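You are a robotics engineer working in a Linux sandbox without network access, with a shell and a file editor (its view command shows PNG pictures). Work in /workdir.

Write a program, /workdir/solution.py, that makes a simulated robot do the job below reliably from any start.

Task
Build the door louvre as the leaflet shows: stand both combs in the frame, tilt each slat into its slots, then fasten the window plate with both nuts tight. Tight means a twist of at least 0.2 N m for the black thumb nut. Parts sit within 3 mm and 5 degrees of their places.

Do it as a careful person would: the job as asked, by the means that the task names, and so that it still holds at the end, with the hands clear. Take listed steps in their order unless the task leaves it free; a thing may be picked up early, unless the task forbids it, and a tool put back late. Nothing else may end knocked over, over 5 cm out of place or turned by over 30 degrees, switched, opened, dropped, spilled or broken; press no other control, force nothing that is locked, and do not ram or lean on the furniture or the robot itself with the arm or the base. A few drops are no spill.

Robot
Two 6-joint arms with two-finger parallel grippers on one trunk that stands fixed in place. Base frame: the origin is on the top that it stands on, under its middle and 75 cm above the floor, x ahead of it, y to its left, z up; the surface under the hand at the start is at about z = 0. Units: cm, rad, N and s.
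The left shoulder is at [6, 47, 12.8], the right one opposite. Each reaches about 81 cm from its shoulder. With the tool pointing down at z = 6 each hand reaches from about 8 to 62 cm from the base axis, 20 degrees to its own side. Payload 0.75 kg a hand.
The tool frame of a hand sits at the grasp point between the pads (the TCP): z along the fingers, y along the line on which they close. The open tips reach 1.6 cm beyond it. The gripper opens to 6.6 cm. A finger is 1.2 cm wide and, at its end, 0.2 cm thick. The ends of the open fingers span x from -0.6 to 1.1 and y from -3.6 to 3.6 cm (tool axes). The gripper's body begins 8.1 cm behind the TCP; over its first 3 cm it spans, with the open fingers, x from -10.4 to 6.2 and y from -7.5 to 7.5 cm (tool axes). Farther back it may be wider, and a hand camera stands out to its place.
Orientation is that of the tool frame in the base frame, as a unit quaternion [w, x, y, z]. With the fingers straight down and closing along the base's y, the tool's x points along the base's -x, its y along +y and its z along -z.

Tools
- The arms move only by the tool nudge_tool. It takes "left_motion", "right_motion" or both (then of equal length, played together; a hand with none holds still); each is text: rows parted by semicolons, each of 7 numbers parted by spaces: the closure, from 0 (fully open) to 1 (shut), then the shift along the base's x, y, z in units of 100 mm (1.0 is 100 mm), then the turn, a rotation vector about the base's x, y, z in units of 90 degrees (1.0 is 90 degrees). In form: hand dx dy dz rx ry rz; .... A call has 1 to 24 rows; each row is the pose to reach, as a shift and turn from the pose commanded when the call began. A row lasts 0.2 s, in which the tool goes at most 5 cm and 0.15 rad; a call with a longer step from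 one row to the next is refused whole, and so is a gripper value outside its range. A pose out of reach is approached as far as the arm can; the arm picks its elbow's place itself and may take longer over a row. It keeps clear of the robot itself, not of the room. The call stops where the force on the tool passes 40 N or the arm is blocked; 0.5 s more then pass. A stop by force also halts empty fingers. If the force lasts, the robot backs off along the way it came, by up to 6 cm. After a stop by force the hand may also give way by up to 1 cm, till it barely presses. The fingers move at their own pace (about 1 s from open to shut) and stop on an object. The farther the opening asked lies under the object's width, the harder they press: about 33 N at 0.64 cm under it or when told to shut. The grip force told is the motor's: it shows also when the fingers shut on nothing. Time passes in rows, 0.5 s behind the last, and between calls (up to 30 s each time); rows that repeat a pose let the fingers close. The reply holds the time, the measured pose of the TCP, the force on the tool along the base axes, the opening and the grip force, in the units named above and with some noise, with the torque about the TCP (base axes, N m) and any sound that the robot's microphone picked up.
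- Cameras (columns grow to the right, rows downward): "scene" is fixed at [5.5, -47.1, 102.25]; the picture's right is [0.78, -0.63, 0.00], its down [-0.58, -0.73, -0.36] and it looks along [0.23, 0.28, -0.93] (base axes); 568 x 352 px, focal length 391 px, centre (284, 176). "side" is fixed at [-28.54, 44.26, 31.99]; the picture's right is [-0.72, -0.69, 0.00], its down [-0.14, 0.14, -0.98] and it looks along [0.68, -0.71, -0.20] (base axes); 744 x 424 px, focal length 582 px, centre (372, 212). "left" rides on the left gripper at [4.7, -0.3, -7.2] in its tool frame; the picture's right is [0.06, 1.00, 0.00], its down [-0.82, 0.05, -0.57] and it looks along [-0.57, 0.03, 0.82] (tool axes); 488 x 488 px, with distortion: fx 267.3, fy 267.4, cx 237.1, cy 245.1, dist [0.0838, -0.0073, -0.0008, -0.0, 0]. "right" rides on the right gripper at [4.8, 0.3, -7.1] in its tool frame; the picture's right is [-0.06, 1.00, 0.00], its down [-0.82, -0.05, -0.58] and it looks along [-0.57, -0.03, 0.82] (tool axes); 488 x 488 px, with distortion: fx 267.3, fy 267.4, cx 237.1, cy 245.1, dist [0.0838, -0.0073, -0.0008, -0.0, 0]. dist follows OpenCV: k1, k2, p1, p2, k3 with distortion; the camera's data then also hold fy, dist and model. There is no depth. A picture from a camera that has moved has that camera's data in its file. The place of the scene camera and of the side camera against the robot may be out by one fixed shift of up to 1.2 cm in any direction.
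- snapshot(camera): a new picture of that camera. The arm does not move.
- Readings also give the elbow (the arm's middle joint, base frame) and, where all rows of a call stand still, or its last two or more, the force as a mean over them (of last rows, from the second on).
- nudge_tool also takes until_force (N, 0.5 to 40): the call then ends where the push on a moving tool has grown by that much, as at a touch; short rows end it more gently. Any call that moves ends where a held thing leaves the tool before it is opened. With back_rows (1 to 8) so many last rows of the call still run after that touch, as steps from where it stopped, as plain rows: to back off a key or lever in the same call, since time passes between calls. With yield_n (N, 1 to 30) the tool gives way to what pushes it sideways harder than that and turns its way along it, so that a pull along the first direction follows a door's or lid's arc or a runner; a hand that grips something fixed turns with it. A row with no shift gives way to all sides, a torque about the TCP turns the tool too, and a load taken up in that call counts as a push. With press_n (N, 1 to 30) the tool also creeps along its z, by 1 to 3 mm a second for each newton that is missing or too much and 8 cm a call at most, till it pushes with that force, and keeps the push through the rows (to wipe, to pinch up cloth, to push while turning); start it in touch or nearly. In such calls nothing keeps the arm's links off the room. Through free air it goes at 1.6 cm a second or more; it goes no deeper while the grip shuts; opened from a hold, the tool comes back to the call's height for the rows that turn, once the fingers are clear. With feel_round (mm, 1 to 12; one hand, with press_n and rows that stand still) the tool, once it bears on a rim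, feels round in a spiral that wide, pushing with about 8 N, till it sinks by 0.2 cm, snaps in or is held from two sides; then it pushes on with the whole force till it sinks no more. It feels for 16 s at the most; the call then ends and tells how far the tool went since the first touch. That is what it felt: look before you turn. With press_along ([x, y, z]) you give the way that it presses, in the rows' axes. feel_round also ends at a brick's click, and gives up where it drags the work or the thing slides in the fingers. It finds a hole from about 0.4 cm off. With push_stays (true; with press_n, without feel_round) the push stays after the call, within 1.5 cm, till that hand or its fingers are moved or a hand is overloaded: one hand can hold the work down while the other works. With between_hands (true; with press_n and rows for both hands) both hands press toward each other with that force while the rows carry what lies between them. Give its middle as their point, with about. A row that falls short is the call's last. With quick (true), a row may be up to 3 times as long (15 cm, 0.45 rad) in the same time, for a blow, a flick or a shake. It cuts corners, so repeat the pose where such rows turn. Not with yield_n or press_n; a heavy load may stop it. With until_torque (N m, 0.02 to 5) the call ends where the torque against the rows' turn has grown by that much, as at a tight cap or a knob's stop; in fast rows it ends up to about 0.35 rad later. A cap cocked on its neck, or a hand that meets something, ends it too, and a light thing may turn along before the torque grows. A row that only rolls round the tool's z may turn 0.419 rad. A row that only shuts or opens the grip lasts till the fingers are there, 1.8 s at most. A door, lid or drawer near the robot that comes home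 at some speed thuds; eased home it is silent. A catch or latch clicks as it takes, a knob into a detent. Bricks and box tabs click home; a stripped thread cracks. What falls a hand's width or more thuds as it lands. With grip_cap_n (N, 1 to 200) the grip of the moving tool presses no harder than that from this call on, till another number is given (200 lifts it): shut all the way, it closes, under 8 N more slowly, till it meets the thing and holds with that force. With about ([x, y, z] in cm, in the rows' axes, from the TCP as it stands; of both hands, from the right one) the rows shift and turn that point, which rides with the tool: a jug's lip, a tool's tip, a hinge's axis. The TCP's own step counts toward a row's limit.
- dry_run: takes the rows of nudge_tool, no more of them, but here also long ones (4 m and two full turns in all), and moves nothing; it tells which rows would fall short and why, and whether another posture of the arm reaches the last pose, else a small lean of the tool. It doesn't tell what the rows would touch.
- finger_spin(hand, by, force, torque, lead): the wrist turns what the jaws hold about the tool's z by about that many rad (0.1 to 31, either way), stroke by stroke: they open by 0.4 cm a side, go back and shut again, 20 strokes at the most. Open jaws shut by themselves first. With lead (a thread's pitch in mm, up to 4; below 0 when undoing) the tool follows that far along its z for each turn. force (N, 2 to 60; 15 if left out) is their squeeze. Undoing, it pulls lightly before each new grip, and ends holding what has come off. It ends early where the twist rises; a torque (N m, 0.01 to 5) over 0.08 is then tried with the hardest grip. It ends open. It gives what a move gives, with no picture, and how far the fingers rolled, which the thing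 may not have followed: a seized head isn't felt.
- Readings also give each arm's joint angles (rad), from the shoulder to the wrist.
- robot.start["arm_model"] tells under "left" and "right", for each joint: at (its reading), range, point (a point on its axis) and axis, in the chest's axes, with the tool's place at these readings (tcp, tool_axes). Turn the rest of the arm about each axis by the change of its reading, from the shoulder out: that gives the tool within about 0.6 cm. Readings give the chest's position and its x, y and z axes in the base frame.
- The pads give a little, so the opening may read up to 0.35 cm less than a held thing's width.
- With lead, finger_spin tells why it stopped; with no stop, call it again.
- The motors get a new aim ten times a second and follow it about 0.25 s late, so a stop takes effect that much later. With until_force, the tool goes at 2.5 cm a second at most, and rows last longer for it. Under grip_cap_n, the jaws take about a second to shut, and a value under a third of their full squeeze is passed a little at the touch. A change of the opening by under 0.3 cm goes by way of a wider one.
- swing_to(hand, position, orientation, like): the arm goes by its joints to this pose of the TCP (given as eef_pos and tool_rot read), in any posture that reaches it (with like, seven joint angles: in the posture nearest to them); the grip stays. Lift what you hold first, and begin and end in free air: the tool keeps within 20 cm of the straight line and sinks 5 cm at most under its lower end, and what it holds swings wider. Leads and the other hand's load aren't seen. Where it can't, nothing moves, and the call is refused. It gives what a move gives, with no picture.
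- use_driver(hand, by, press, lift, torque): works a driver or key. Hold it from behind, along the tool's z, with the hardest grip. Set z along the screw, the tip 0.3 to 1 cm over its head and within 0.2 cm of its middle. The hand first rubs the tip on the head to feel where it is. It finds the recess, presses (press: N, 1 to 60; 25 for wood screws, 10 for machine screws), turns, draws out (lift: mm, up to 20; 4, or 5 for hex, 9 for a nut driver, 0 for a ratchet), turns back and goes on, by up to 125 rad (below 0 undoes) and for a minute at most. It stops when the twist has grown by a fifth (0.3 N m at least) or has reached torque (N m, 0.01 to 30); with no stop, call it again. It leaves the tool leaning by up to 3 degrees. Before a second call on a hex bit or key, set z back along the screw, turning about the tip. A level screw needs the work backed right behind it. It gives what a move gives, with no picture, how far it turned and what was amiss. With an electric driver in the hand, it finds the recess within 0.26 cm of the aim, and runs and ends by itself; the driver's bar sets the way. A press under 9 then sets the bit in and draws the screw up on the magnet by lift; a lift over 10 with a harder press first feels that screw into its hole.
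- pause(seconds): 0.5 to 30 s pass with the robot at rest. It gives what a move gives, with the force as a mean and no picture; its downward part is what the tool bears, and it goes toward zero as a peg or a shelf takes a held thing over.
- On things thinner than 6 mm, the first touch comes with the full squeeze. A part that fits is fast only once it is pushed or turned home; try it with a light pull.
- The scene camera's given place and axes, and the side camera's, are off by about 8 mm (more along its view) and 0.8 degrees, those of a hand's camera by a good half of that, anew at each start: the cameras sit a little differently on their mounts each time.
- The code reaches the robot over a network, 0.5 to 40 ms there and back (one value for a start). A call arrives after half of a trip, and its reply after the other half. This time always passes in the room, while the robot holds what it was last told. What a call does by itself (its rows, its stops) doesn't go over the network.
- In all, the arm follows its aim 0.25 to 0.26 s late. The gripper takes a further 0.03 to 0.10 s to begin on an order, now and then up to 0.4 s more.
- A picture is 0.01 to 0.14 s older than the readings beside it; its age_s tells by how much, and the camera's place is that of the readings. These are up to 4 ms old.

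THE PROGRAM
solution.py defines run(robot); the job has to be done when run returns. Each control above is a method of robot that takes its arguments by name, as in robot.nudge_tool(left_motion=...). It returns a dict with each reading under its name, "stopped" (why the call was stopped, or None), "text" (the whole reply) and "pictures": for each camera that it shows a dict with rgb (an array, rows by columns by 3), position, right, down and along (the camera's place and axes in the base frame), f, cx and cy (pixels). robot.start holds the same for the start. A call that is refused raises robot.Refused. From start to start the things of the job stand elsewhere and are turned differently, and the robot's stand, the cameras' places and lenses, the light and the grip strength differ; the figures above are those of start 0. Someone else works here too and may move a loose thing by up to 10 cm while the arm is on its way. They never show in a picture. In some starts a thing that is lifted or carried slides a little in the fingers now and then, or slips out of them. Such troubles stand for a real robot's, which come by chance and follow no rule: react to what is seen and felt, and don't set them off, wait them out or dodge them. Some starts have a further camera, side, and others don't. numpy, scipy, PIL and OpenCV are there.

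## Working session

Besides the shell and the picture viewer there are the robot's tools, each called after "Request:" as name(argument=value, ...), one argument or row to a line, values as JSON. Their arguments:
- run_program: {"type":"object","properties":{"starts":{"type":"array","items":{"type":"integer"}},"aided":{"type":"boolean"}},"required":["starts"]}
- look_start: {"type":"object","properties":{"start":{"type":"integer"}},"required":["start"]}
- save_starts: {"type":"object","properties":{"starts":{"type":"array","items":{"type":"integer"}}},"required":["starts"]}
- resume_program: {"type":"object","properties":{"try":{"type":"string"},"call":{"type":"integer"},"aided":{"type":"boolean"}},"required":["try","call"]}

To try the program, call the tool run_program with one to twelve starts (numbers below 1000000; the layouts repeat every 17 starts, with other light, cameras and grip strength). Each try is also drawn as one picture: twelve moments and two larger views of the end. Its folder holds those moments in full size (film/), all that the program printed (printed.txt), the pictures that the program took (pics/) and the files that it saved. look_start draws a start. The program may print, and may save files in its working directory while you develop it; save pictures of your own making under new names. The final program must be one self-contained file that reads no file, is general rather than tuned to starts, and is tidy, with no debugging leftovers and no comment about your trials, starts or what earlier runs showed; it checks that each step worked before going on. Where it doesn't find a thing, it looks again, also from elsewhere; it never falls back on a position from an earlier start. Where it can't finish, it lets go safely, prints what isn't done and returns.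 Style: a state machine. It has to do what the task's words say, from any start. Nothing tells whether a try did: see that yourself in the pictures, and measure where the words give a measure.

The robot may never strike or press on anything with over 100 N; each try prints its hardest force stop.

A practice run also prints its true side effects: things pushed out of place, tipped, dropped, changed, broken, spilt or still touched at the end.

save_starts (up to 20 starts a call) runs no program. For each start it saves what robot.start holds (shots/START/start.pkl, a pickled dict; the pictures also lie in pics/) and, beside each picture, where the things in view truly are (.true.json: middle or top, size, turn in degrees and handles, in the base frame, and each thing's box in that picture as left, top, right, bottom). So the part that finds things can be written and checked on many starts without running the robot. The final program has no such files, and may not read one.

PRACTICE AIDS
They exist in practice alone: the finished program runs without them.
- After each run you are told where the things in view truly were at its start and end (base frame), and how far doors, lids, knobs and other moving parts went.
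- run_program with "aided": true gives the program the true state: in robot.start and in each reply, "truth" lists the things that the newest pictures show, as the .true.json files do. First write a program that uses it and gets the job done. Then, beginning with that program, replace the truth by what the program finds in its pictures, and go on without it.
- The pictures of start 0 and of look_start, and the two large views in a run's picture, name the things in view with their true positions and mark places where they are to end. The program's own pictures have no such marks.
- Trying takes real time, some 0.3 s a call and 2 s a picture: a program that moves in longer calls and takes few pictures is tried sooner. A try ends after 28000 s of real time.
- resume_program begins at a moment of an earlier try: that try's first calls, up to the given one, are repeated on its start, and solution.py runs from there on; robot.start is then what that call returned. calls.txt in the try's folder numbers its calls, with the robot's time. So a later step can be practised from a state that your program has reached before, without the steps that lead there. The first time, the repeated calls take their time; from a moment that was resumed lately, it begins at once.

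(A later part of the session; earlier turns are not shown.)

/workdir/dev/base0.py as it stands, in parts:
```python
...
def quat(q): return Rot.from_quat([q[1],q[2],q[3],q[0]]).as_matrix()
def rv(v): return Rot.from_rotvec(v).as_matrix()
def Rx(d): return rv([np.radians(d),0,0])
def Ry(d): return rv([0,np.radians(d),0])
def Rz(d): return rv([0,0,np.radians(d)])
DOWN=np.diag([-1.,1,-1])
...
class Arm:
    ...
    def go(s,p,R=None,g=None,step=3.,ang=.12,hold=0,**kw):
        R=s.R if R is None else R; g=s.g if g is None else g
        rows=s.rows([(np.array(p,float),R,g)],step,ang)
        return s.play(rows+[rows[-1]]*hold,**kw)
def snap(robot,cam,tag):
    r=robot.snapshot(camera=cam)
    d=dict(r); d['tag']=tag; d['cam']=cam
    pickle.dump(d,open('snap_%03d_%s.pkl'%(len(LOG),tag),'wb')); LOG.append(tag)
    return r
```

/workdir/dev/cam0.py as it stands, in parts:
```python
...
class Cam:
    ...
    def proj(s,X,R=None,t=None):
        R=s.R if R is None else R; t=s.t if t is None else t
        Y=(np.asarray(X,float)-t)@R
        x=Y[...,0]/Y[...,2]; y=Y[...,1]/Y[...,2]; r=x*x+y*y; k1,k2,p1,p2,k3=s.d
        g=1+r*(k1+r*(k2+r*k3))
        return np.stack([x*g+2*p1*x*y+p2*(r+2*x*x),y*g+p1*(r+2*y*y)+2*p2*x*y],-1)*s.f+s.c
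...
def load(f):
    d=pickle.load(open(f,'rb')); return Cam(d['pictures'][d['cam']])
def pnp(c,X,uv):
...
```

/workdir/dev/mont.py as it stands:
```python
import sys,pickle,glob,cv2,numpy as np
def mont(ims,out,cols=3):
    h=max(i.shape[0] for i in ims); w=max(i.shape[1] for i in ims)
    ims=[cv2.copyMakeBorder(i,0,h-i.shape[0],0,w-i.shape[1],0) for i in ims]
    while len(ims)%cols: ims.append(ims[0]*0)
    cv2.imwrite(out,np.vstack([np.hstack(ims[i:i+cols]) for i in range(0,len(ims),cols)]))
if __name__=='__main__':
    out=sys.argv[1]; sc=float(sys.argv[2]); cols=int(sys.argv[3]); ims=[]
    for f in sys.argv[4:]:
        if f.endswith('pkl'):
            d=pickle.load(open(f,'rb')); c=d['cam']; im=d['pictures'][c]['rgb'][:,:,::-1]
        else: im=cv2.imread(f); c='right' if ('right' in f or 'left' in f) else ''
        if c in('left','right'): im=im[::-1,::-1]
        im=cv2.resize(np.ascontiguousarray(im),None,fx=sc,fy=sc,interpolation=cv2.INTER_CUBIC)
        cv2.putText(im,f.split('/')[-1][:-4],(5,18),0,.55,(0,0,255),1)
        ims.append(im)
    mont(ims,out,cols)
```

View /workdir/v/a.png

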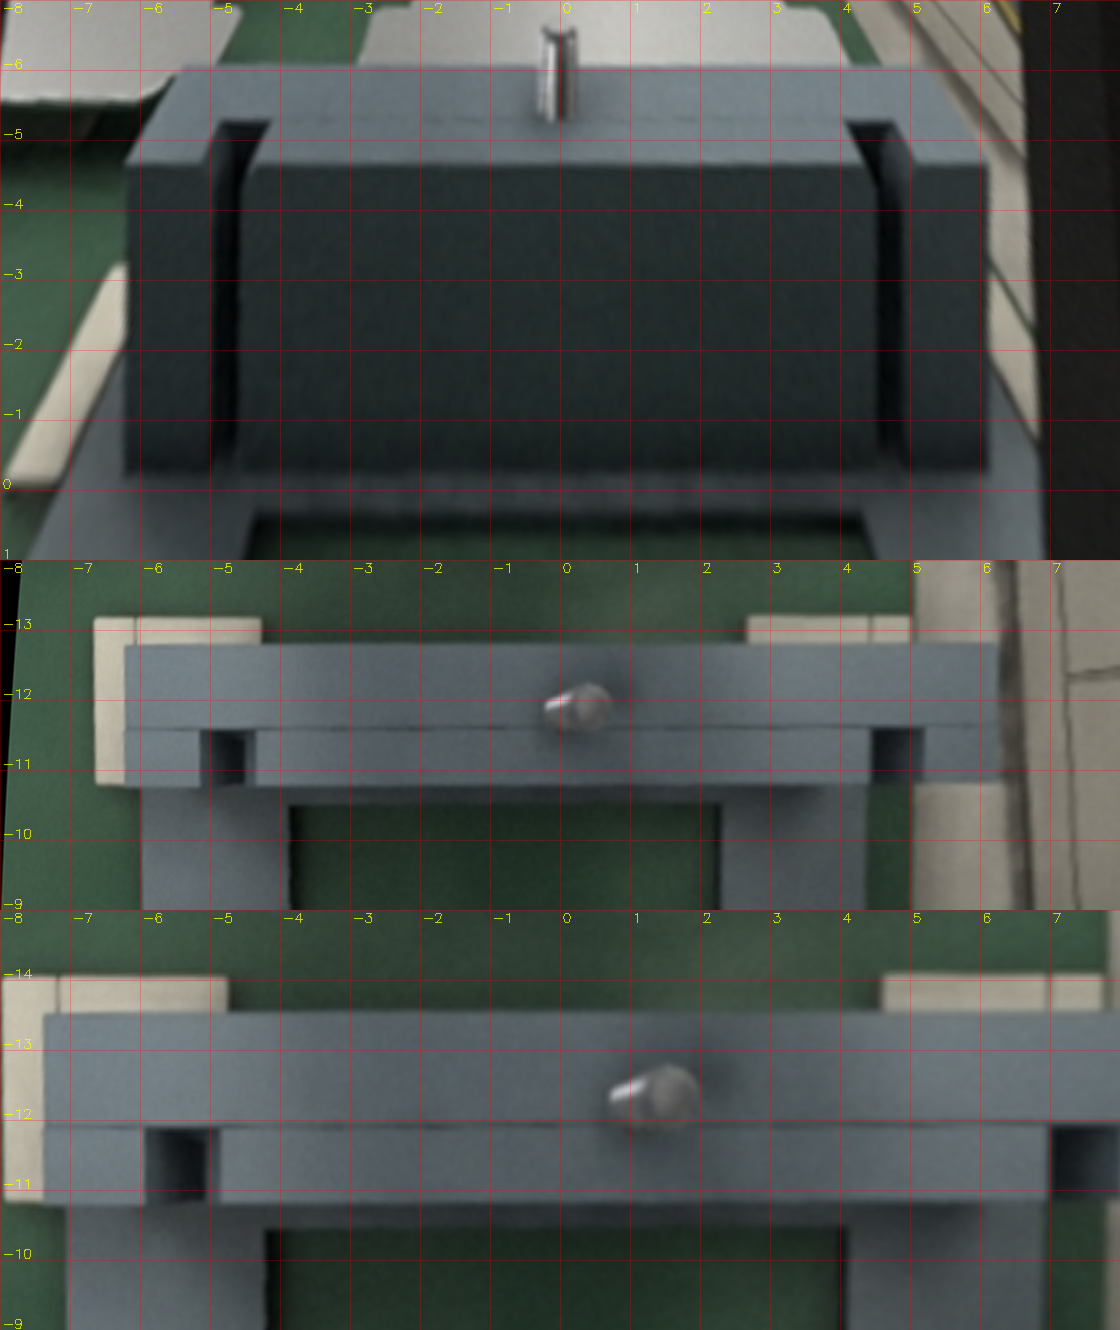

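View /workdir/v/b.png

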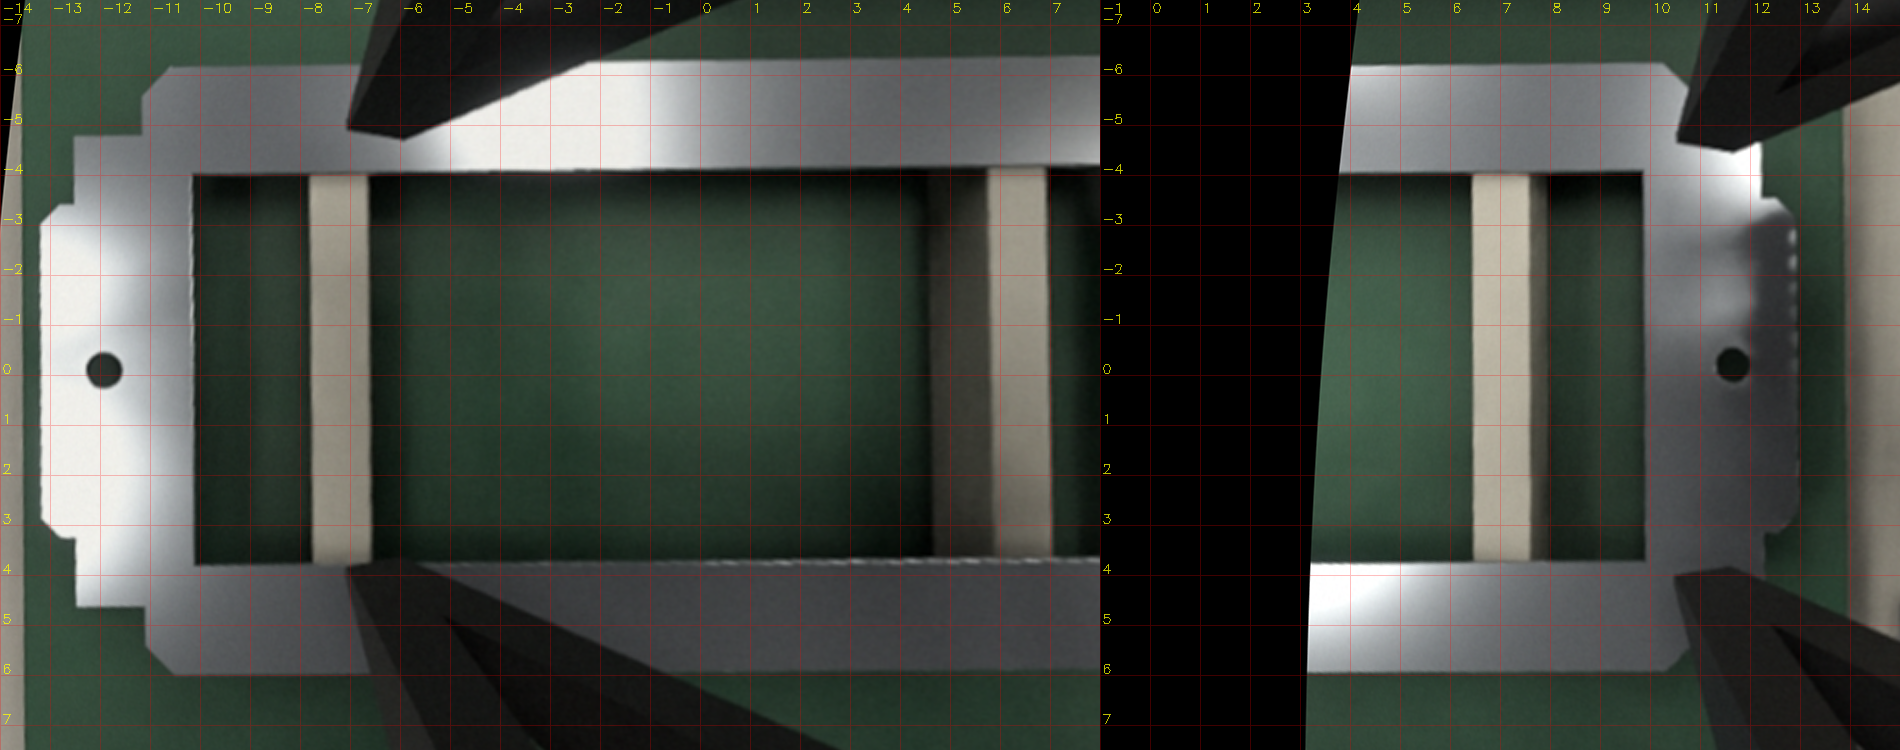

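```bash
cd /workdir/dev; cat > m3.py <<'EOF'
from cam0 import *
import json
np.set_printoptions(linewidth=200,suppress=True)
ims=[]
for s in range(17):
    d=pickle.load(open(f'../shots/{s}/start.pkl','rb'))
    c=Cam(d['pictures']['right']); dy=-5 if s==12 else 0
    out=[]
    for n,X in dict(green=(42.4,-24.5,1.2),frame=(37.4,-24.5,1.5),yel=(36.2,-24.5,1.5),slat=(31.2,-24.5,2.9),leaf=(58,-24.5,5)).items():
        u=np.round(c.proj(np.array(X)+[0,dy,0])).astype(int)
        if 2<u[0]<485 and 2<u[1]<485: out.append((n,np.median(c.rgb[u[1]-1:u[1]+2,u[0]-1:u[0]+2].reshape(-1,3),0).astype(int).tolist()))
    print(s,out)
    L=np.log(cv2.GaussianBlur(c.rgb.astype(np.float32),(0,0),1)+8)
    a=L[...,1]-L[...,0]; b=L[...,2]-L[...,1]
    h=np.histogram2d(a.ravel(),b.ravel(),bins=200,range=[[-.5,1],[-.7,.8]])[0]
    h=np.clip(np.log(h+1)*36,0,255).astype(np.uint8); h=cv2.applyColorMap(cv2.resize(h,(300,300)),cv2.COLORMAP_INFERNO)
    cv2.line(h,(140,0),(140,300),(90,90,90)); cv2.line(h,(0,100),(300,100),(90,90,90)); cv2.putText(h,str(s),(5,20),0,.6,(255,255,255))
    ims.append(h)
from mont import mont
mont(ims,'../v/a.png',6)
d=pickle.load(open('../runs/003_start0/snap_009_wallL.pkl','rb')); im=d['pictures']['right']['rgb'][::-1,::-1,::-1]
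a=cv2.resize(im[125:175,225:275],None,fx=10,fy=10,interpolation=cv2.INTER_NEAREST)
d=pickle.load(open('../runs/003_start0/snap_010_wallR.pkl','rb')); im=d['pictures']['right']['rgb'][::-1,::-1,::-1]
b=cv2.resize(im[135:185,200:250],None,fx=10,fy=10,interpolation=cv2.INTER_NEAREST)
d=pickle.load(open('../runs/003_start0/snap_012_combL.pkl','rb')); im=d['pictures']['right']['rgb'][::-1,::-1,::-1]
e=cv2.resize(im[295:345,120:170],None,fx=10,fy=10,interpolation=cv2.INTER_NEAREST)
cv2.imwrite('../v/b.png',np.hstack([a,b,e]))
EOF
python3 m3.py
```

```text
0 [('green', [66, 92, 73]), ('frame', [118, 129, 133]), ('yel', [208, 171, 60]), ('slat', [198, 197, 191]), ('leaf', [146, 143, 130])]
1 [('green', [68, 95, 74]), ('frame', [71, 86, 78]), ('yel', [134, 133, 110]), ('slat', [218, 213, 206]), ('leaf', [179, 171, 156])]
2 [('green', [76, 106, 84]), ('frame', [230, 192, 75]), ('yel', [69, 95, 76]), ('slat', [200, 201, 199]), ('leaf', [106, 105, 97])]
3 [('green', [68, 94, 77]), ('frame', [116, 123, 128]), ('yel', [207, 168, 60]), ('slat', [182, 179, 178]), ('leaf', [117, 117, 115])]
4 [('green', [73, 104, 84]), ('frame', [131, 144, 150]), ('yel', [224, 187, 76]), ('slat', [198, 200, 198]), ('leaf', [47, 50, 52])]
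5 [('green', [87, 119, 96]), ('frame', [213, 202, 151]), ('yel', [255, 230, 112]), ('slat', [255, 254, 255]), ('leaf', [125, 129, 126])]
6 [('green', [66, 96, 78]), ('frame', [215, 182, 75]), ('yel', [65, 90, 75]), ('slat', [227, 231, 229]), ('leaf', [114, 115, 113])]
7 [('green', [33, 50, 42]), ('frame', [113, 98, 45]), ('yel', [69, 68, 57]), ('slat', [109, 114, 118]), ('leaf', [61, 66, 67])]
8 [('green', [67, 96, 76]), ('frame', [207, 180, 109]), ('yel', [149, 142, 115]), ('slat', [208, 207, 207]), ('leaf', [103, 104, 106])]
9 [('green', [71, 99, 82]), ('frame', [230, 191, 87]), ('yel', [107, 111, 104]), ('slat', [242, 239, 242]), ('leaf', [138, 135, 129])]
10 [('green', [70, 98, 82]), ('frame', [166, 159, 133]), ('yel', [200, 175, 107]), ('slat', [248, 245, 246]), ('leaf', [140, 138, 132])]
11 [('green', [56, 86, 70]), ('frame', [192, 167, 58]), ('yel', [47, 69, 60]), ('slat', [187, 197, 199]), ('leaf', [123, 127, 121])]
12 [('green', [70, 106, 88]), ('frame', [62, 88, 74]), ('yel', [122, 140, 151]), ('leaf', [176, 181, 173])]
13 [('green', [59, 84, 71]), ('frame', [194, 159, 51]), ('yel', [48, 63, 56]), ('slat', [164, 165, 165]), ('leaf', [118, 119, 116])]
14 [('green', [65, 96, 75]), ('frame', [73, 92, 86]), ('yel', [144, 136, 105]), ('slat', [216, 217, 212]), ('leaf', [103, 101, 97])]
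15 [('green', [55, 80, 63]), ('frame', [52, 74, 61]), ('yel', [106, 115, 120]), ('slat', [217, 215, 214]), ('leaf', [120, 118, 111])]
16 [('green', [66, 91, 73]), ('frame', [212, 173, 65]), ('yel', [64, 86, 71]), ('leaf', [104, 106, 102])]
```

View /workdir/v/a.png

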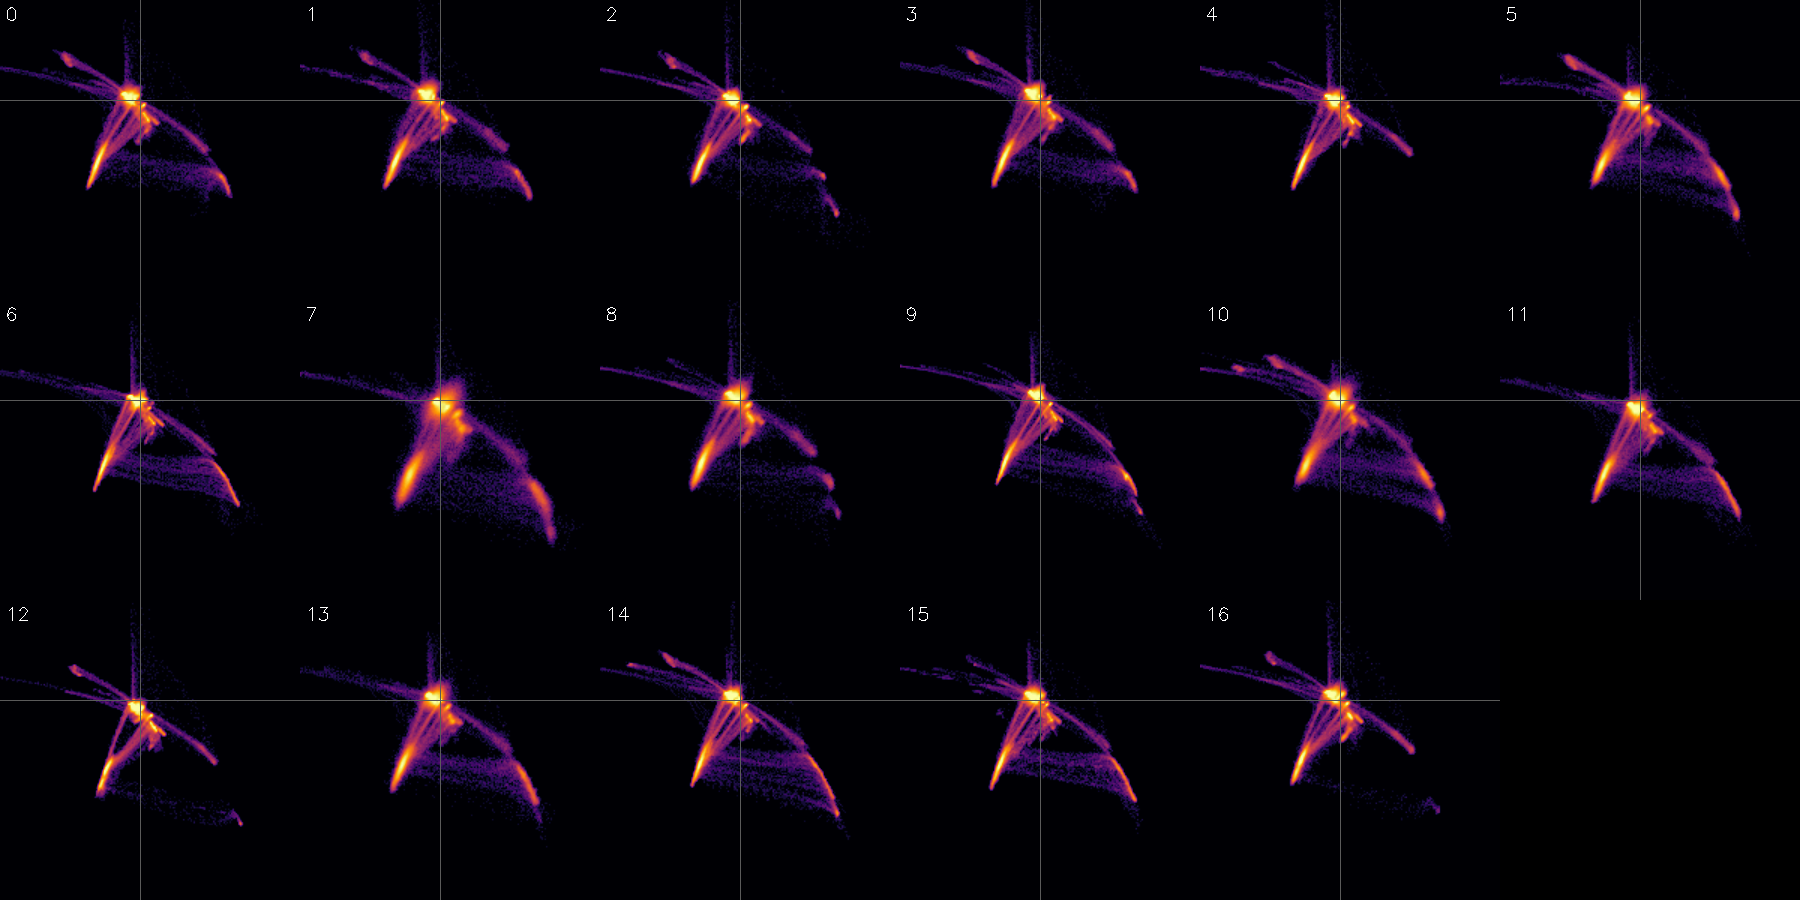

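View /workdir/v/b.png

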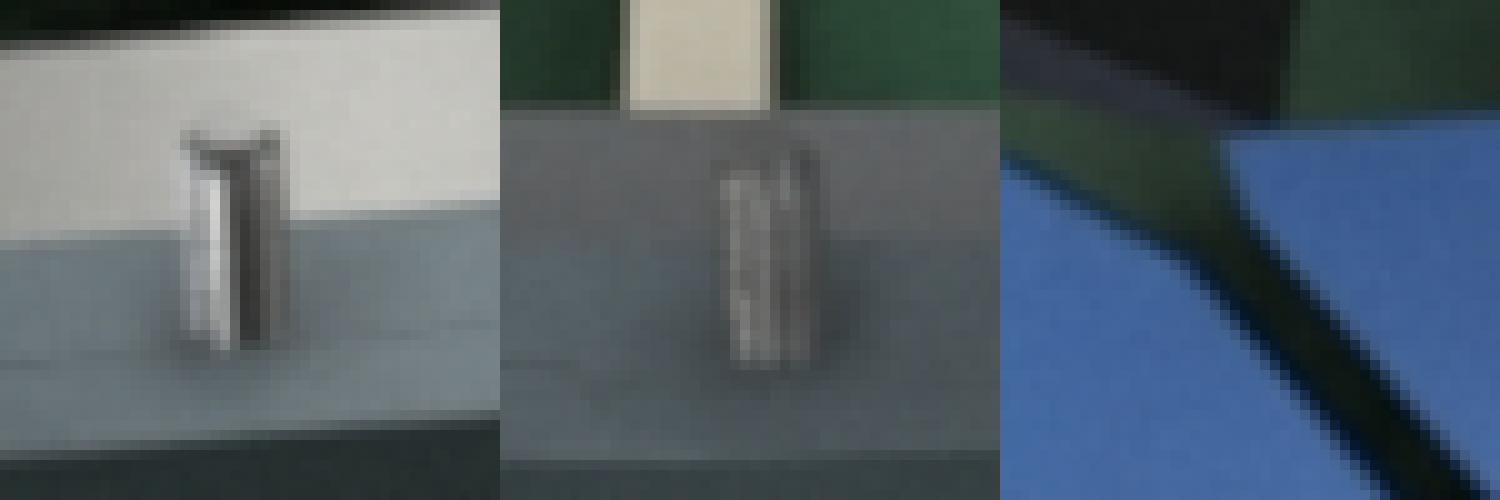

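```bash
cd /workdir; cat > dev/kin0.py <<'EOF'
class Kin:
    def __init__(s,start,side):
        m=start['arm_model'][side]; k=[0,1,3,4,5,6]; s.k=k
        o=np.array([0,0,start['chest position'][2]])
        s.at=np.array(m['at'])[k]; s.pt=np.array(m['point'])[k]+o; s.ax=np.array(m['axis'])[k]; s.ax/=np.linalg.norm(s.ax,axis=1)[:,None]
        u,_,v=np.linalg.svd(np.array(m['tool_axes']).T); s.R=u@v; s.p=np.array(m['tcp'])+o; s.rng=np.array(m['range'])[k]
    def fk(s,q):
        R=np.eye(3); t=np.zeros(3); A=[];P=[]
        for a,p,d in zip(s.ax,s.pt,q-s.at):
            A.append(R@a); P.append(R@p+t); Q=rv(a*d); t=t+R@(p-Q@p); R=R@Q
        p=R@s.p+t; A=np.array(A);P=np.array(P)
        return p,R@s.R,np.vstack([np.cross(A,p-P).T,A.T])
    def ik(s,p,R,q):
        q=np.array(q,float)
        for i in range(40):
            p1,R1,J=s.fk(q); e=np.r_[p-p1,Rot.from_matrix(R@R1.T).as_rotvec()]
            d=np.linalg.solve(J,e); q+=d*min(1,.3/(np.abs(d).max()+1e-12))
            if np.abs(d).max()<1e-6: break
        return q
EOF
cat dev/base0.py dev/kin0.py > solution.py; cat >> solution.py <<'EOF'
def run(robot):
    R=Arm(robot,'right'); L=Arm(robot,'left')
    K=Kin(robot.start,'right'); REC=[]
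    def rec(tag,r=None):
        r=r or R.r
        REC.append(dict(tag=tag,p=R.p.copy(),R=R.R.copy(),r={k:v for k,v in r.items() if k not in('pictures','truth')}))
    # fingers over the plain table, nuts
    R.go([17,-13,14],Ry(15)@DOWN)
    R.go([17.5,-12.7,5],Ry(10)@DOWN); snap(robot,'right','nut')
    R.go([14,-12.7,3],Ry(-12)@DOWN); snap(robot,'right','nut')
    R.go([14,-22,6],Ry(15)@DOWN)
    R.go([11,-24,3],Ry(25)@DOWN)
    for g in (0,.25,.45,.65,.85,1):
        R.go(R.p,g=g,hold=4); r=snap(robot,'right','fing%.2f'%R.r['right_gripper_width'])
    R.go([14,-22,16],DOWN,g=0)
    # the gripper seen by the other hand
    R.go([30,-12,18],DOWN,g=.45)
    L.go([30,14,25],Rx(-30)@Rz(-90)@DOWN)
    L.go([30,8,22],Rx(-55)@Rz(-90)@DOWN)
    snap(robot,'left','grip'); rec('grip')
    R.go([30,-12,18],Rz(-90)@DOWN); snap(robot,'left','grip'); rec('grip'); snap(robot,'side','side')
    R.go(R.p,g=0,hold=4); snap(robot,'left','grip'); rec('grip')
    R.go(R.p,g=1,hold=5); snap(robot,'left','grip'); rec('grip')
    L.go([30,25,25],Rx(-20)@Rz(-90)@DOWN)
    # dead band
    R.go([42,-24.5,14],DOWN,g=0); rec('home')
    q0=K.ik(R.p,R.R,np.array(R.r['right_joint angles'])[K.k])
    for s in (1,2,4):
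        rec('pause',robot.pause(seconds=s))
    sg=np.array([1,1,-1,1,1,1])*np.array([1,1,1,2,2,2])
    for a in list(np.arange(0,.033,.004))+list(np.arange(.028,-.033,-.004))+list(np.arange(-.028,.001,.004)):
        p,Rr,_=K.fk(q0+a*sg); R.go(p,Rr); rec('step')
    for a in (.05,0,-.05,0,.05,0,.1,0):
        p,Rr,_=K.fk(q0+a*sg); R.go(p,Rr); rec('big')
    rec('pause',robot.pause(seconds=2))
    pickle.dump((REC,{k:v for k,v in robot.start.items() if k not in('pictures','truth')}),open('rec.pkl','wb'))
EOF
```

```text
(no output)
```

Request:
run_program(
  starts=[0],
)

```text
start 0: the program ran to its end; ended at 82 s after 78 calls; force stops 0; side effects: none; picture: runs/004_start0/film.png
truly, at the start (base frame, cm): comb plate middle [25.0, -24.5, 2.9], turned -90.0 degrees; comb plate middle [36.2, -59.0, 2.9], turned 0.0 degrees; louvre slat middle [43.6, -6.5, 2.8], turned -90.0 degrees; louvre slat middle [29.8, -6.5, 2.8], turned -90.0 degrees; louvre slat middle [43.6, -0.3, 2.8], turned -90.0 degrees; louvre slat middle [29.8, -0.3, 2.8], turned -90.0 degrees; louvre slat middle [43.6, 5.9, 2.8], turned -90.0 degrees; louvre slat middle [29.8, 5.9, 2.8], turned -90.0 degrees; louvre slat middle [43.6, 12.1, 2.8], turned -90.0 degrees; louvre slat middle [29.8, 12.1, 2.8], turned -90.0 degrees; louvre slat middle [31.2, -24.5, 2.8], turned 0.0 degrees; small window plate middle [36.2, -47.3, 2.8], turned 0.0 degrees; black thumb nut middle [17.2, -10.4, 0.8], turned 161.0 degrees; black thumb nut middle [18.9, -15.1, 0.8], turned -77.0 degrees; louvre frame middle [42.4, -24.5, 4.3], turned -90.0 degrees; green kitting board middle [36.2, -24.5, 1.4], turned -90.0 degrees
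truly, at the end (base frame, cm): comb plate middle [25.0, -24.5, 2.9], turned -90.0 degrees; comb plate middle [36.2, -59.0, 2.9], turned 0.0 degrees; louvre slat middle [43.6, -6.5, 2.8], turned -90.0 degrees; louvre slat middle [29.8, -6.5, 2.8], turned -90.0 degrees; louvre slat middle [43.6, -0.3, 2.8], turned -90.0 degrees; louvre slat middle [29.8, -0.3, 2.8], turned -90.0 degrees; louvre slat middle [43.6, 5.9, 2.8], turned -90.0 degrees; louvre slat middle [29.8, 5.9, 2.8], turned -90.0 degrees; louvre slat middle [43.6, 12.1, 2.8], turned -90.0 degrees; louvre slat middle [29.8, 12.1, 2.8], turned -90.0 degrees; louvre slat middle [31.2, -24.5, 2.8], turned 0.0 degrees; small window plate middle [36.2, -47.3, 2.8], turned 0.0 degrees; black thumb nut middle [17.2, -10.4, 0.8], turned 161.0 degrees; black thumb nut middle [18.9, -15.1, 0.8], turned -77.0 degrees; louvre frame middle [42.4, -24.5, 4.3], turned -90.0 degrees; green kitting board middle [36.2, -24.5, 1.4], turned -90.0 degrees
6 None [] 0.7s
right t 62.6 cmd [ 42.84 -25.51  14.23] err [-0.23  0.24 -0.66] [ 0.1  0.9 -0.2] F [3.5, 2.1, 0.4] w 6.6 None [] 0.7s
right t 63.4 cmd [ 43.05 -25.76  14.29] err [-0.22  0.2  -0.66] [-0.   0.9  0. ] F [3.0, 1.6, -0.4] w 6.6 None [] 1.4s
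right t 64.1 cmd [ 43.26 -26.02  14.35] err [-0.2   0.21 -0.6 ] [0.  0.7 0. ] F [3.1, 1.6, -0.2] w 6.6 None [] 0.7s
right t 64.8 cmd [ 43.46 -26.27  14.42] err [-0.16  0.15 -0.64] [0.2 0.9 0.1] F [2.2, 1.8, 0.0] w 6.6 None [] 0.7s
right t 65.5 cmd [ 43.66 -26.53  14.49] err [-0.19  0.22 -0.56] [0.  0.7 0.1] F [2.6, 2.8, 1.2] w 6.6 None [] 0.6s
right t 66.3 cmd [ 43.46 -26.27  14.42] err [-0.14  0.01 -0.51] [-0.1  0.5  0.4] F [1.2, 1.6, -0.6] w 6.6 None [] 0.6s
right t 67.0 cmd [ 43.26 -26.02  14.35] err [-0.05 -0.16 -0.46] [0.1 0.3 0.4] F [1.4, 0.7, -0.5] w 6.6 None [] 0.6s
right t 67.7 cmd [ 43.05 -25.76  14.29] err [-0.18 -0.32 -0.41] [-0.2  0.2  0.4] F [-0.9, -0.6, -0.7] w 6.6 None [] 0.6s
right t 68.4 cmd [ 42.84 -25.51  14.23] err [-0.14 -0.33 -0.32] [-0.1  0.1  0.4] F [-1.5, -0.7, -0.1] w 6.6 None [] 1.2s
right t 69.2 cmd [ 42.64 -25.25  14.17] err [-0.27 -0.31 -0.17] [-0.1 -0.1  0.3] F [-1.9, -2.2, -0.5] w 6.6 None [] 0.6s
right t 69.9 cmd [ 42.43 -25.    14.11] err [-0.25 -0.4  -0.1 ] [-0.1  0.1  0.4] F [-2.6, -1.6, -0.9] w 6.6 None [] 0.6s
right t 70.6 cmd [ 42.21 -24.75  14.05] err [-0.25 -0.42 -0.07] [-0.1 -0.3  0.2] F [-2.3, -0.9, -0.6] w 6.6 None [] 0.6s
right t 71.3 cmd [ 42.  -24.5  14. ] err [-0.24 -0.43 -0.06] [ 0.1 -0.2  0.1] F [-2.4, -1.9, 0.2] w 6.6 None [] 0.6s
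right t 72.3 cmd [ 39.2  -21.45  13.51] err [-0.25 -0.34 -0.09] [-0.1 -0.3  0.4] F [-1.5, -1.7, -0.2] w 6.6 None [] 0.8s
right t 73.2 cmd [ 42.  -24.5  14. ] err [-0.23  0.16 -0.55] [-0.1  0.6 -0.3] F [3.3, 1.9, 0.5] w 6.6 None [] 0.7s
right t 74.1 cmd [ 44.54 -27.68  14.81] err [-0.25  0.2  -0.58] [ 0.2  1.1 -0.1] F [2.7, 1.7, 0.0] w 6.6 None [] 1.3s
right t 75.0 cmd [ 42.  -24.5  14. ] err [-0.28 -0.31 -0.1 ] [-0.3 -0.1  0.3] F [-1.8, -1.4, -1.0] w 6.6 None [] 0.8s
right t 76.0 cmd [ 39.2  -21.45  13.51] err [-0.27 -0.34 -0.08] [-0.2 -0.2  0.4] F [-2.1, -1.9, -0.8] w 6.6 None [] 0.8s
right t 76.9 cmd [ 42.  -24.5  14. ] err [-0.21  0.15 -0.53] [-0.1  0.8 -0.2] F [2.2, 3.4, -0.2] w 6.6 None [] 0.8s
right t 78.0 cmd [ 36.2  -18.61  13.34] err [-0.13 -0.32 -0.13] [-0.1 -0.5  0.2] F [-2.5, -2.3, -0.7] w 6.6 None [] 0.9s
right t 79.2 cmd [ 42.  -24.5  14. ] err [-0.11  0.11 -0.64] [-0.2  0.9 -0.2] F [2.8, 2.2, 0.7] w 6.6 None [] 0.9s
```

```bash
cd /workdir; python3 dev/mont.py v/a.png 1 4 runs/004_start0/snap_00[0-7]*.pkl;  python3 dev/mont.py v/b.png 1.3 3 runs/004_start0/snap_00[89]*.pkl runs/004_start0/snap_01[12]*.pkl runs/004_start0/snap_010*.pkl; head -20 runs/004_start0/printed.txt; cd dev; cat > m4.py <<'EOF'
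exec(open('base0.py').read()); exec(open('kin0.py').read())
np.set_printoptions(linewidth=200,suppress=True,precision=1)
REC,start=pickle.load(open('../runs/004_start0/rec.pkl','rb'))
K=Kin(start,'right')
for d in REC:
    r=d['r']; q=np.array(r['right_joint angles'])[K.k]
    p,R,J=K.fk(q); pm=np.array(r['right_eef_pos']); Rm=quat(r['right_tool_rot'])
    qm=K.ik(pm,Rm,q); qc=K.ik(d['p'],d['R'],q)
    tau=J.T@np.r_[np.array(r['right_force'])/100,r['right_ft_torque']]
    print(d['tag'],r['clock'],'fkerr',(p-pm)*10,'qm-q',(qm-q)*1000,'qc-qm',(qc-qm)*1000,'tau*10',tau*10)
EOF
python3 m4.py
```

```text
right t 2.2 cmd [ 17. -13.  14.] err [ 0.19 -0.13  0.5 ] [ 0.6 -1.1  0.3] F [0.4, -0.1, 0.6] w 6.6 None [] 1.8s
right t 3.5 cmd [ 17.5 -12.7   5. ] err [ 0.13 -0.23  0.4 ] [ 0.4 -0.6 -0.4] F [0.4, -0.5, 0.2] w 6.6 None [] 1.1s
right t 4.8 cmd [ 14.  -12.7   3. ] err [-0.06 -0.23 -0.12] [-0.4 -0.3  0.3] F [1.0, 2.1, -0.7] w 6.6 None [] 1.2s
right t 6.2 cmd [ 14. -22.   6.] err [ 0.04 -0.12  0.1 ] [-0.5 -0.9 -0.3] F [0.1, 2.0, 0.0] w 6.6 None [] 1.1s
right t 7.1 cmd [ 11. -24.   3.] err [ 0.   -0.08  0.57] [ 0.6 -1.2 -0.1] F [-0.9, -0.4, 0.5] w 6.6 None [] 1.3s
right t 8.6 cmd [ 11. -24.   3.] err [-0.07 -0.1   0.53] [ 0.6 -1.1 -0.1] F [0.1, 0.8, 0.9] w 6.6 None [] 1.3s
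right t 10.4 cmd [ 11. -24.   3.] err [-0.09 -0.18  0.48] [ 0.3 -1.  -0.2] F [-0.2, 0.0, 1.1] w 5.0 None [] 1.2s
right t 12.1 cmd [ 11. -24.   3.] err [-0.07 -0.16  0.48] [ 0.4 -0.8 -0.4] F [0.3, 1.1, 0.6] w 3.6 None [] 1.2s
right t 13.9 cmd [ 11. -24.   3.] err [-0.05 -0.2   0.47] [ 0.3 -0.9 -0.3] F [0.0, 0.3, 0.6] w 2.3 None [] 1.2s
right t 15.6 cmd [ 11. -24.   3.] err [-0.04 -0.22  0.46] [ 0.3 -0.9 -0.3] F [1.1, -0.6, 0.0] w 1.0 None [] 1.1s
right t 17.4 cmd [ 11. -24.   3.] err [-0.08 -0.19  0.46] [ 0.4 -0.8 -0.3] F [0.4, 0.4, 0.7] w 0.0 None [] 1.1s
right t 18.9 cmd [ 14. -22.  16.] err [-0.11 -0.36 -0.29] [-0.8 -0.1 -0. ] F [-0.2, -0.7, -1.3] w 6.6 None [] 1.1s
right t 20.9 cmd [ 30. -12.  18.] err [-0.29 -0.23 -0.14] [-0.5 -0.2 -0.1] F [-1.5, -2.7, -1.2] w 3.6 None [] 1.3s
left t 24.2 cmd [30. 14. 25.] err [ 0.09 -0.11  0.15] [ 0.3  2.2 -0.7] F [1.8, -2.2, 0.7] w 6.6 None [] 2.5s
left t 25.5 cmd [30.  8. 22.] err [-0.15  0.2   0.71] [-0.   0.9 -1.2] F [1.3, -0.2, 0.6] w 6.6 None [] 1.7s
right t 28.9 cmd [ 30. -12.  18.] err [-0.07 -0.29 -0.12] [-1.9 -0.1  0.5] F [-0.4, -1.4, 0.4] w 3.6 None [] 2.4s
right t 30.9 cmd [ 30. -12.  18.] err [-0.08 -0.28 -0.07] [-2.1  0.   0. ] F [-1.3, -3.1, -1.0] w 6.6 None [] 1.5s
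right t 33.4 cmd [ 30. -12.  18.] err [-0.02 -0.2  -0.07] [-1.9 -0.1  0. ] F [-1.2, -2.0, -1.5] w 0.0 None [] 1.8s
left t 35.2 cmd [30. 25. 25.] err [-0.26 -0.08 -0.06] [ 0.1  2.8 -0.8] F [0.1, 0.6, -1.6] w 6.6 None [] 1.5s
right t 38.5 cmd [ 42.  -24.5  14. ] err [-0.33 -0.12  0.13] [ 0.3 -0.1 -0.5] F [-1.0, 0.7, -1.0] w 6.6 None [] 2.5s
grip 20.9 fkerr [-0.1  0.1 -0.2] qm-q [-0.2 -1.2  1.1 -0.2 -1.3  0.8] qc-qm [ -6.3   8.7 -17.    7.8   3.9  -9. ] tau*10 [-1.6  3.8 11.  -0.7  6.5  0.4]
grip 28.9 fkerr [ 0.3 -0.3  0.1] qm-q [ 0.2 -0.3  0.7  1.8 -1.2  0.3] qc-qm [ -6.7  -8.7   8.   19.5 -25.4   0.2] tau*10 [-1.8 -2.2  2.2 -0.5  3.  -0.2]
grip 30.9 fkerr [ 0.6 -0.2 -0.2] qm-q [ 1.1 -0.3 -0.1  0.7  1.   0.6] qc-qm [ -7.6 -11.7  13.9  20.6 -32.7  -9.1] tau*10 [-2.3  2.4 10.2 -1.3  6.4 -0.6]
grip 33.4 fkerr [ 0.  -0.2  0.4] qm-q [-0.6  0.2  1.1  1.9 -2.  -0.1] qc-qm [ -6.9 -12.1  14.6  19.4 -28.7  -8.3] tau*10 [-0.2  4.7  9.2  0.2  4.1 -0.4]
home 38.5 fkerr [0.2 0.6 0.1] qm-q [-0.7 -0.5  1.2 -0.5  0.9  0.6] qc-qm [  0.2  15.4 -17.7  -4.1   7.3  -6.9] tau*10 [4.6 4.3 4.3 2.2 1.1 0.1]
pause 40.0 fkerr [0.1 0.4 0.5] qm-q [-0.4  0.4  1.2 -0.5 -0.   0.8] qc-qm [ -0.1  14.4 -17.8  -4.1   8.2  -3.2] tau*10 [-0.6  0.1  3.8 -0.   3.3  0.6]
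pause 42.5 fkerr [ 0.   0.4 -0.2] qm-q [-0.5 -1.2  1.1 -0.5 -0.2  0.7] qc-qm [  0.   14.1 -17.6  -4.1   8.4  -3.1] tau*10 [-0.7 -2.4  3.1 -0.1  3.7  0.3]
pause 47.0 fkerr [ 0.1  0.2 -0. ] qm-q [ 0.3  0.2 -0.4 -1.4  1.4  0.3] qc-qm [  1.2  12.6 -16.2  -5.2   6.7  -1.7] tau*10 [ 1.7 -2.7  0.6  0.6  1.8  0.2]
step 47.8 fkerr [-0.   0.2  0.1] qm-q [ 0.2  0.6 -0.5 -1.4  1.2  0.2] qc-qm [  1.3  12.3 -16.   -5.2   6.9  -1.5] tau*10 [-2.1 -1.9  2.5 -1.3  3.1  0.2]
step 48.5 fkerr [-0.2  0.3  0.3] qm-q [-1.1  0.1  1.   0.6 -1.2  0.5] qc-qm [  4.6  13.8 -21.6   0.8   8.4   6.1] tau*10 [ 2.5  2.9  9.7  0.8  5.2 -0.4]
step 49.2 fkerr [-0.2  0.1 -0.1] qm-q [-0.6 -1.3  1.4  0.4 -2.4 -0.6] qc-qm [  5.1  15.1 -24.   -3.   10.5   7.2] tau*10 [ 0.8  1.5 11.3  0.1  7.  -0. ]
step 49.9 fkerr [-0.1 -0.  -0.2] qm-q [-1.   0.2 -0.8  2.   0.7 -0.1] qc-qm [  6.5  14.6 -24.7  -0.6  11.5   5.7] tau*10 [-0.9  5.8 11.  -1.3  4.9 -0.5]
step 50.9 fkerr [-0.  -0.1 -0. ] qm-q [ 0.3  0.3 -0.6 -0.2  0.4  1.1] qc-qm [  2.2  13.6 -22.    1.6   9.7   0.5] tau*10 [ 1.3  1.8 12.1 -0.1  7.7 -0.2]
step 51.7 fkerr [-0.3  0.  -0.3] qm-q [-0.2  0.1 -1.1 -0.5  0.4 -0.5] qc-qm [  2.7  13.7 -23.5   3.9  10.8   8.1] tau*10 [ 2.8 -2.6  9.7  0.7  8.3 -0.5]
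step 52.4 fkerr [ 0.3 -0.2 -0.3] qm-q [ 0.6 -1.1  0.5  0.2 -0.1 -0.1] qc-qm [  2.9  13.9 -24.    4.1  12.2   1.8] tau*10 [ 1.1  0.7  3.5  0.3  1.9 -0.2]
step 53.1 fkerr [-0.3  0.4  0.1] qm-q [-0.8  0.2 -0.1 -1.1  0.  -0.6] qc-qm [  4.3  12.6 -21.4  -0.5   8.1   3.3] tau*10 [ 0.5  3.6 10.9 -0.9  5.9 -0.4]
step 54.0 fkerr [-0.   0.1  0.1] qm-q [-0.2  2.  -2.6 -0.1  3.6  1. ] qc-qm [  4.7  11.8 -20.    1.5   7.6   4.6] tau*10 [ 0.1  2.8  8.9 -0.5  4.8 -0.5]
step 54.7 fkerr [-0.1 -0.2  0.2] qm-q [ 0.7  0.4  0.1 -0.9 -0.8 -0.8] qc-qm [ -0.2   7.4 -16.6   1.3   5.   -5.6] tau*10 [ 0.1 -3.8 -1.   0.2  1.3  0.1]
step 55.4 fkerr [-0.  -0.1 -0.2] qm-q [-0.3  0.9 -2.   1.1  2.2 -0.4] qc-qm [ -3.2   3.  -10.6   0.3  -2.1  -8. ] tau*10 [-3.9 -0.7  4.9 -1.5  4.5  0.3]
step 56.1 fkerr [ 0.3 -0.3  0.2] qm-q [ 1.1 -0.2  0.9  0.  -0.8  0.8] qc-qm [-3.6  0.  -9.5 -1.7  7.  -7.2] tau*10 [-0.8  0.1 -4.2  0.2 -2.8  0.2]
step 56.9 fkerr [ 0.3 -0.2  0. ] qm-q [ 0.7 -0.1  0.2 -0.1  0.3  0.8] qc-qm [-5.2 -4.  -4.8 -2.5  0.9 -4.2] tau*10 [ 0.4  1.4 -6.3  0.9 -5.1  0.6]
step 57.6 fkerr [ 0.2 -0.5  0. ] qm-q [ 0.7  0.1 -0.1  1.2 -0.3  0.2] qc-qm [-2.2 -8.3 -7.5 -6.9  4.5  0.4] tau*10 [-0.7  3.3 -8.   0.4 -7.1  0.6]
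step 58.3 fkerr [ 0.2 -0.6  0. ] qm-q [ 0.8  0.7 -0.8  1.2  0.4  0.1] qc-qm [-3.3 -8.8 -7.8 -1.8  5.8 -5.4] tau*10 [ -0.1  -5.2 -13.8   0.5  -7.7   0.4]
step 59.0 fkerr [-0.   0.1 -0.5] qm-q [ 0.5 -1.8  1.  -1.5 -1.2 -1.1] qc-qm [-3.  -7.3 -9.6 -4.1  6.3 -2.3] tau*10 [ -2.8  -0.8 -10.9  -0.4  -7.3   0.5]
step 59.8 fkerr [ 0.1 -0.1 -0.2] qm-q [ 0.2  0.4 -1.2  0.2  1.5 -1.8] qc-qm [-1.7 -9.6 -5.4 -9.8 -0.3  0.4] tau*10 [-1.3  0.1 -8.1  0.3 -6.1  0.8]
step 60.5 fkerr [-0.2 -0.3  0.3] qm-q [ 0.8  1.5 -1.3 -0.8  0.1 -2.2] qc-qm [-3.3 -9.7 -6.2 -3.8  3.  -0.2] tau*10 [ -1.5   0.4 -10.5  -0.5  -7.7   0.2]
step 61.2 fkerr [ 0.3  0.2 -0.1] qm-q [ 0.4  0.5 -0.9 -1.1  3.  -1.5] qc-qm [ -2.9 -10.6  -4.6  -7.5   1.2  -6.8] tau*10 [-2.  -1.1 -9.2 -0.2 -5.8  0.9]
step 61.9 fkerr [-0.1 -0.2  0.1] qm-q [ 0.   0.4 -0.1  0.6 -0.5  0.7] qc-qm [-3.5 -9.6 -8.4 -5.2  8.7 -6. ] tau*10 [ 1.1  2.8 -6.4  1.2 -6.   0.6]
step 62.6 fkerr [0.3 0.  0.6] qm-q [ 0.5 -0.   1.9 -0.5 -1.4  0.9] qc-qm [ -3.  -10.1  -7.5 -10.1   5.5  -4.3] tau*10 [ -0.5  -1.  -11.8   0.5  -7.8   0.6]
step 63.4 fkerr [-0.1 -0.2 -0. ] qm-q [ 0.7  1.1 -1.7 -0.9  1.4 -1.3] qc-qm [ -3.2 -11.3  -5.9  -7.7   2.8  -1.1] tau*10 [-1.4  2.1 -7.9 -0.1 -6.6  0.9]
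step 64.1 fkerr [-0.1  0.2  0.1] qm-q [-1.1  0.2  0.1  1.1  0.2 -1.8] qc-qm [-3.4 -9.4 -6.7 -6.8  5.  -1.6] tau*10 [-0.9  1.4 -8.5 -0.3 -6.7  0.3]
step 64.8 fkerr [-0.1  0.1  0.2] qm-q [-0.6 -1.   2.   0.4 -2.9 -2.2] qc-qm [  0.1 -10.2  -6.5 -11.1   5.1   4.8] tau*10 [ 1.8  0.2 -7.6  0.8 -5.7  0.3]
step 65.5 fkerr [ 0.2 -0.6 -0.5] qm-q [ 1.1 -1.4  0.4  1.  -1.2 -0.2] qc-qm [-3.6 -8.7 -5.9 -6.6  4.3 -0.2] tau*10 [  4.6  -4.1 -12.8   2.3  -6.8   0.5]
step 66.3 fkerr [-0.  -0.2  0.4] qm-q [ 1.3  1.2 -0.2 -2.1 -0.2  0.4] qc-qm [ 0.2 -5.3 -9.3 -4.5  6.3  7.3] tau*10 [ 3.9  2.7 -3.2  1.2 -3.8 -0.4]
step 67.0 fkerr [ 0.  -0.   0.5] qm-q [ 0.5  1.1  0.3 -0.7 -0.2  1.4] qc-qm [  5.   -1.2 -13.8  -4.9  12.4  12.3] tau*10 [-0.1  2.2 -2.8 -0.2 -3.2 -0.2]
step 67.7 fkerr [ 0.4 -0.5  0.5] qm-q [ 2.2 -0.4  2.4 -1.6 -2.9  3.2] qc-qm [  4.3   4.3 -19.9   0.   11.   10.4] tau*10 [ 0.1  2.5  4.6 -0.5  1.8 -0.4]
step 68.4 fkerr [-0.2  0.2  0.1] qm-q [-0.3  1.8 -2.1 -1.1  2.5 -0.3] qc-qm [  4.8   6.  -19.5   0.5  11.7  10.9] tau*10 [ 1.1 -0.   4.5  0.1  3.  -0.5]
step 69.2 fkerr [0.  0.2 0.1] qm-q [-0.2  0.5 -0.5 -0.4  1.4  1.3] qc-qm [  1.7  11.4 -22.1   2.8  10.8   5.4] tau*10 [-3.3  1.7  8.8 -2.2  5.4 -0.6]
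step 69.9 fkerr [ 0.3  0.3 -0. ] qm-q [ 0.4  0.3 -0.5 -1.5  2.7 -0.8] qc-qm [  5.1  11.6 -20.   -0.2   6.5  11.4] tau*10 [ 0.   3.1 10.5 -0.3  5.8 -0.2]
step 70.6 fkerr [-0.3  0.7  0.2] qm-q [-0.9 -0.1  1.  -1.7 -1.  -0. ] qc-qm [  3.4  16.  -25.6   4.1  13.1   6.7] tau*10 [ 2.   2.2  8.2  0.5  4.9 -0.2]
step 71.3 fkerr [-0.2  0.3  0.2] qm-q [ 0.   0.3  0.3 -2.  -0.6  0.3] qc-qm [  5.5  16.5 -25.9   0.4  13.8   7.4] tau*10 [-0.7 -1.7  7.1 -1.3  5.6 -0.8]
big 72.3 fkerr [ 0.6 -0.3  0.5] qm-q [0.7 0.8 0.7 1.4 0.7 1.3] qc-qm [  0.8  14.  -23.3   5.   11.4   7.4] tau*10 [-1.1  0.5  6.2 -1.6  4.2 -0.7]
big 73.2 fkerr [ 0.4  0.  -0.2] qm-q [ 0.8 -1.4  1.5 -0.8 -0.1  2.1] qc-qm [-4.3 -6.7 -9.  -3.8  6.3 -9.5] tau*10 [ -1.4  -1.8 -11.6  -0.2  -7.5   0.7]
big 74.1 fkerr [0.4 0.3 0.2] qm-q [-0.5 -0.5  1.1  1.   0.8 -1.2] qc-qm [ -1.   -9.7  -4.7 -13.6  -0.6  -0.2] tau*10 [ 0.7  1.  -7.9  0.7 -5.8  0.5]
big 75.0 fkerr [-0.3  0.6 -0. ] qm-q [-0.3  0.4 -0.6 -2.9  1.1  0.2] qc-qm [ -0.2  11.4 -19.9   6.3   7.    4.4] tau*10 [-0.5  3.8  8.8 -0.8  4.3 -0.5]
big 76.0 fkerr [ 0.7 -0.3 -0.1] qm-q [ 1.1  0.1 -0.3  1.   2.2 -0. ] qc-qm [  0.4  12.8 -21.3   5.4   7.9   6.6] tau*10 [-0.7  2.9  9.4 -1.8  5.2 -0.2]
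big 76.9 fkerr [0.1 0.  0.1] qm-q [-0.6  0.   0.3  1.3  0.1 -0.8] qc-qm [-2.9 -9.2 -4.8 -5.9  1.1 -5.6] tau*10 [ 6.8  1.5 -8.8  3.5 -6.9  0.4]
big 78.0 fkerr [-0.2  0.2  0.2] qm-q [-0.5 -0.7  1.6 -0.2 -2.  -1. ] qc-qm [  1.   12.6 -22.1   6.6  14.2   6.7] tau*10 [ 0.6  2.5 10.3 -1.3  6.2 -0.5]
big 79.2 fkerr [-0.7  0.1  0.3] qm-q [-0.3  2.7 -2.8 -1.4  1.2 -0.4] qc-qm [ -1.2 -13.9  -1.7  -5.3  -0.   -4. ] tau*10 [  1.   -2.8 -11.5   1.4  -7.1   0.5]
pause 81.7 fkerr [-0.1 -0.4 -0.2] qm-q [ 0.  -0.1 -0.6  1.5 -0.8 -0.8] qc-qm [ -0.5 -11.   -5.9  -4.1   3.   -1.6] tau*10 [ 3.2  1.4 -9.4  1.8 -7.   0.5]
```

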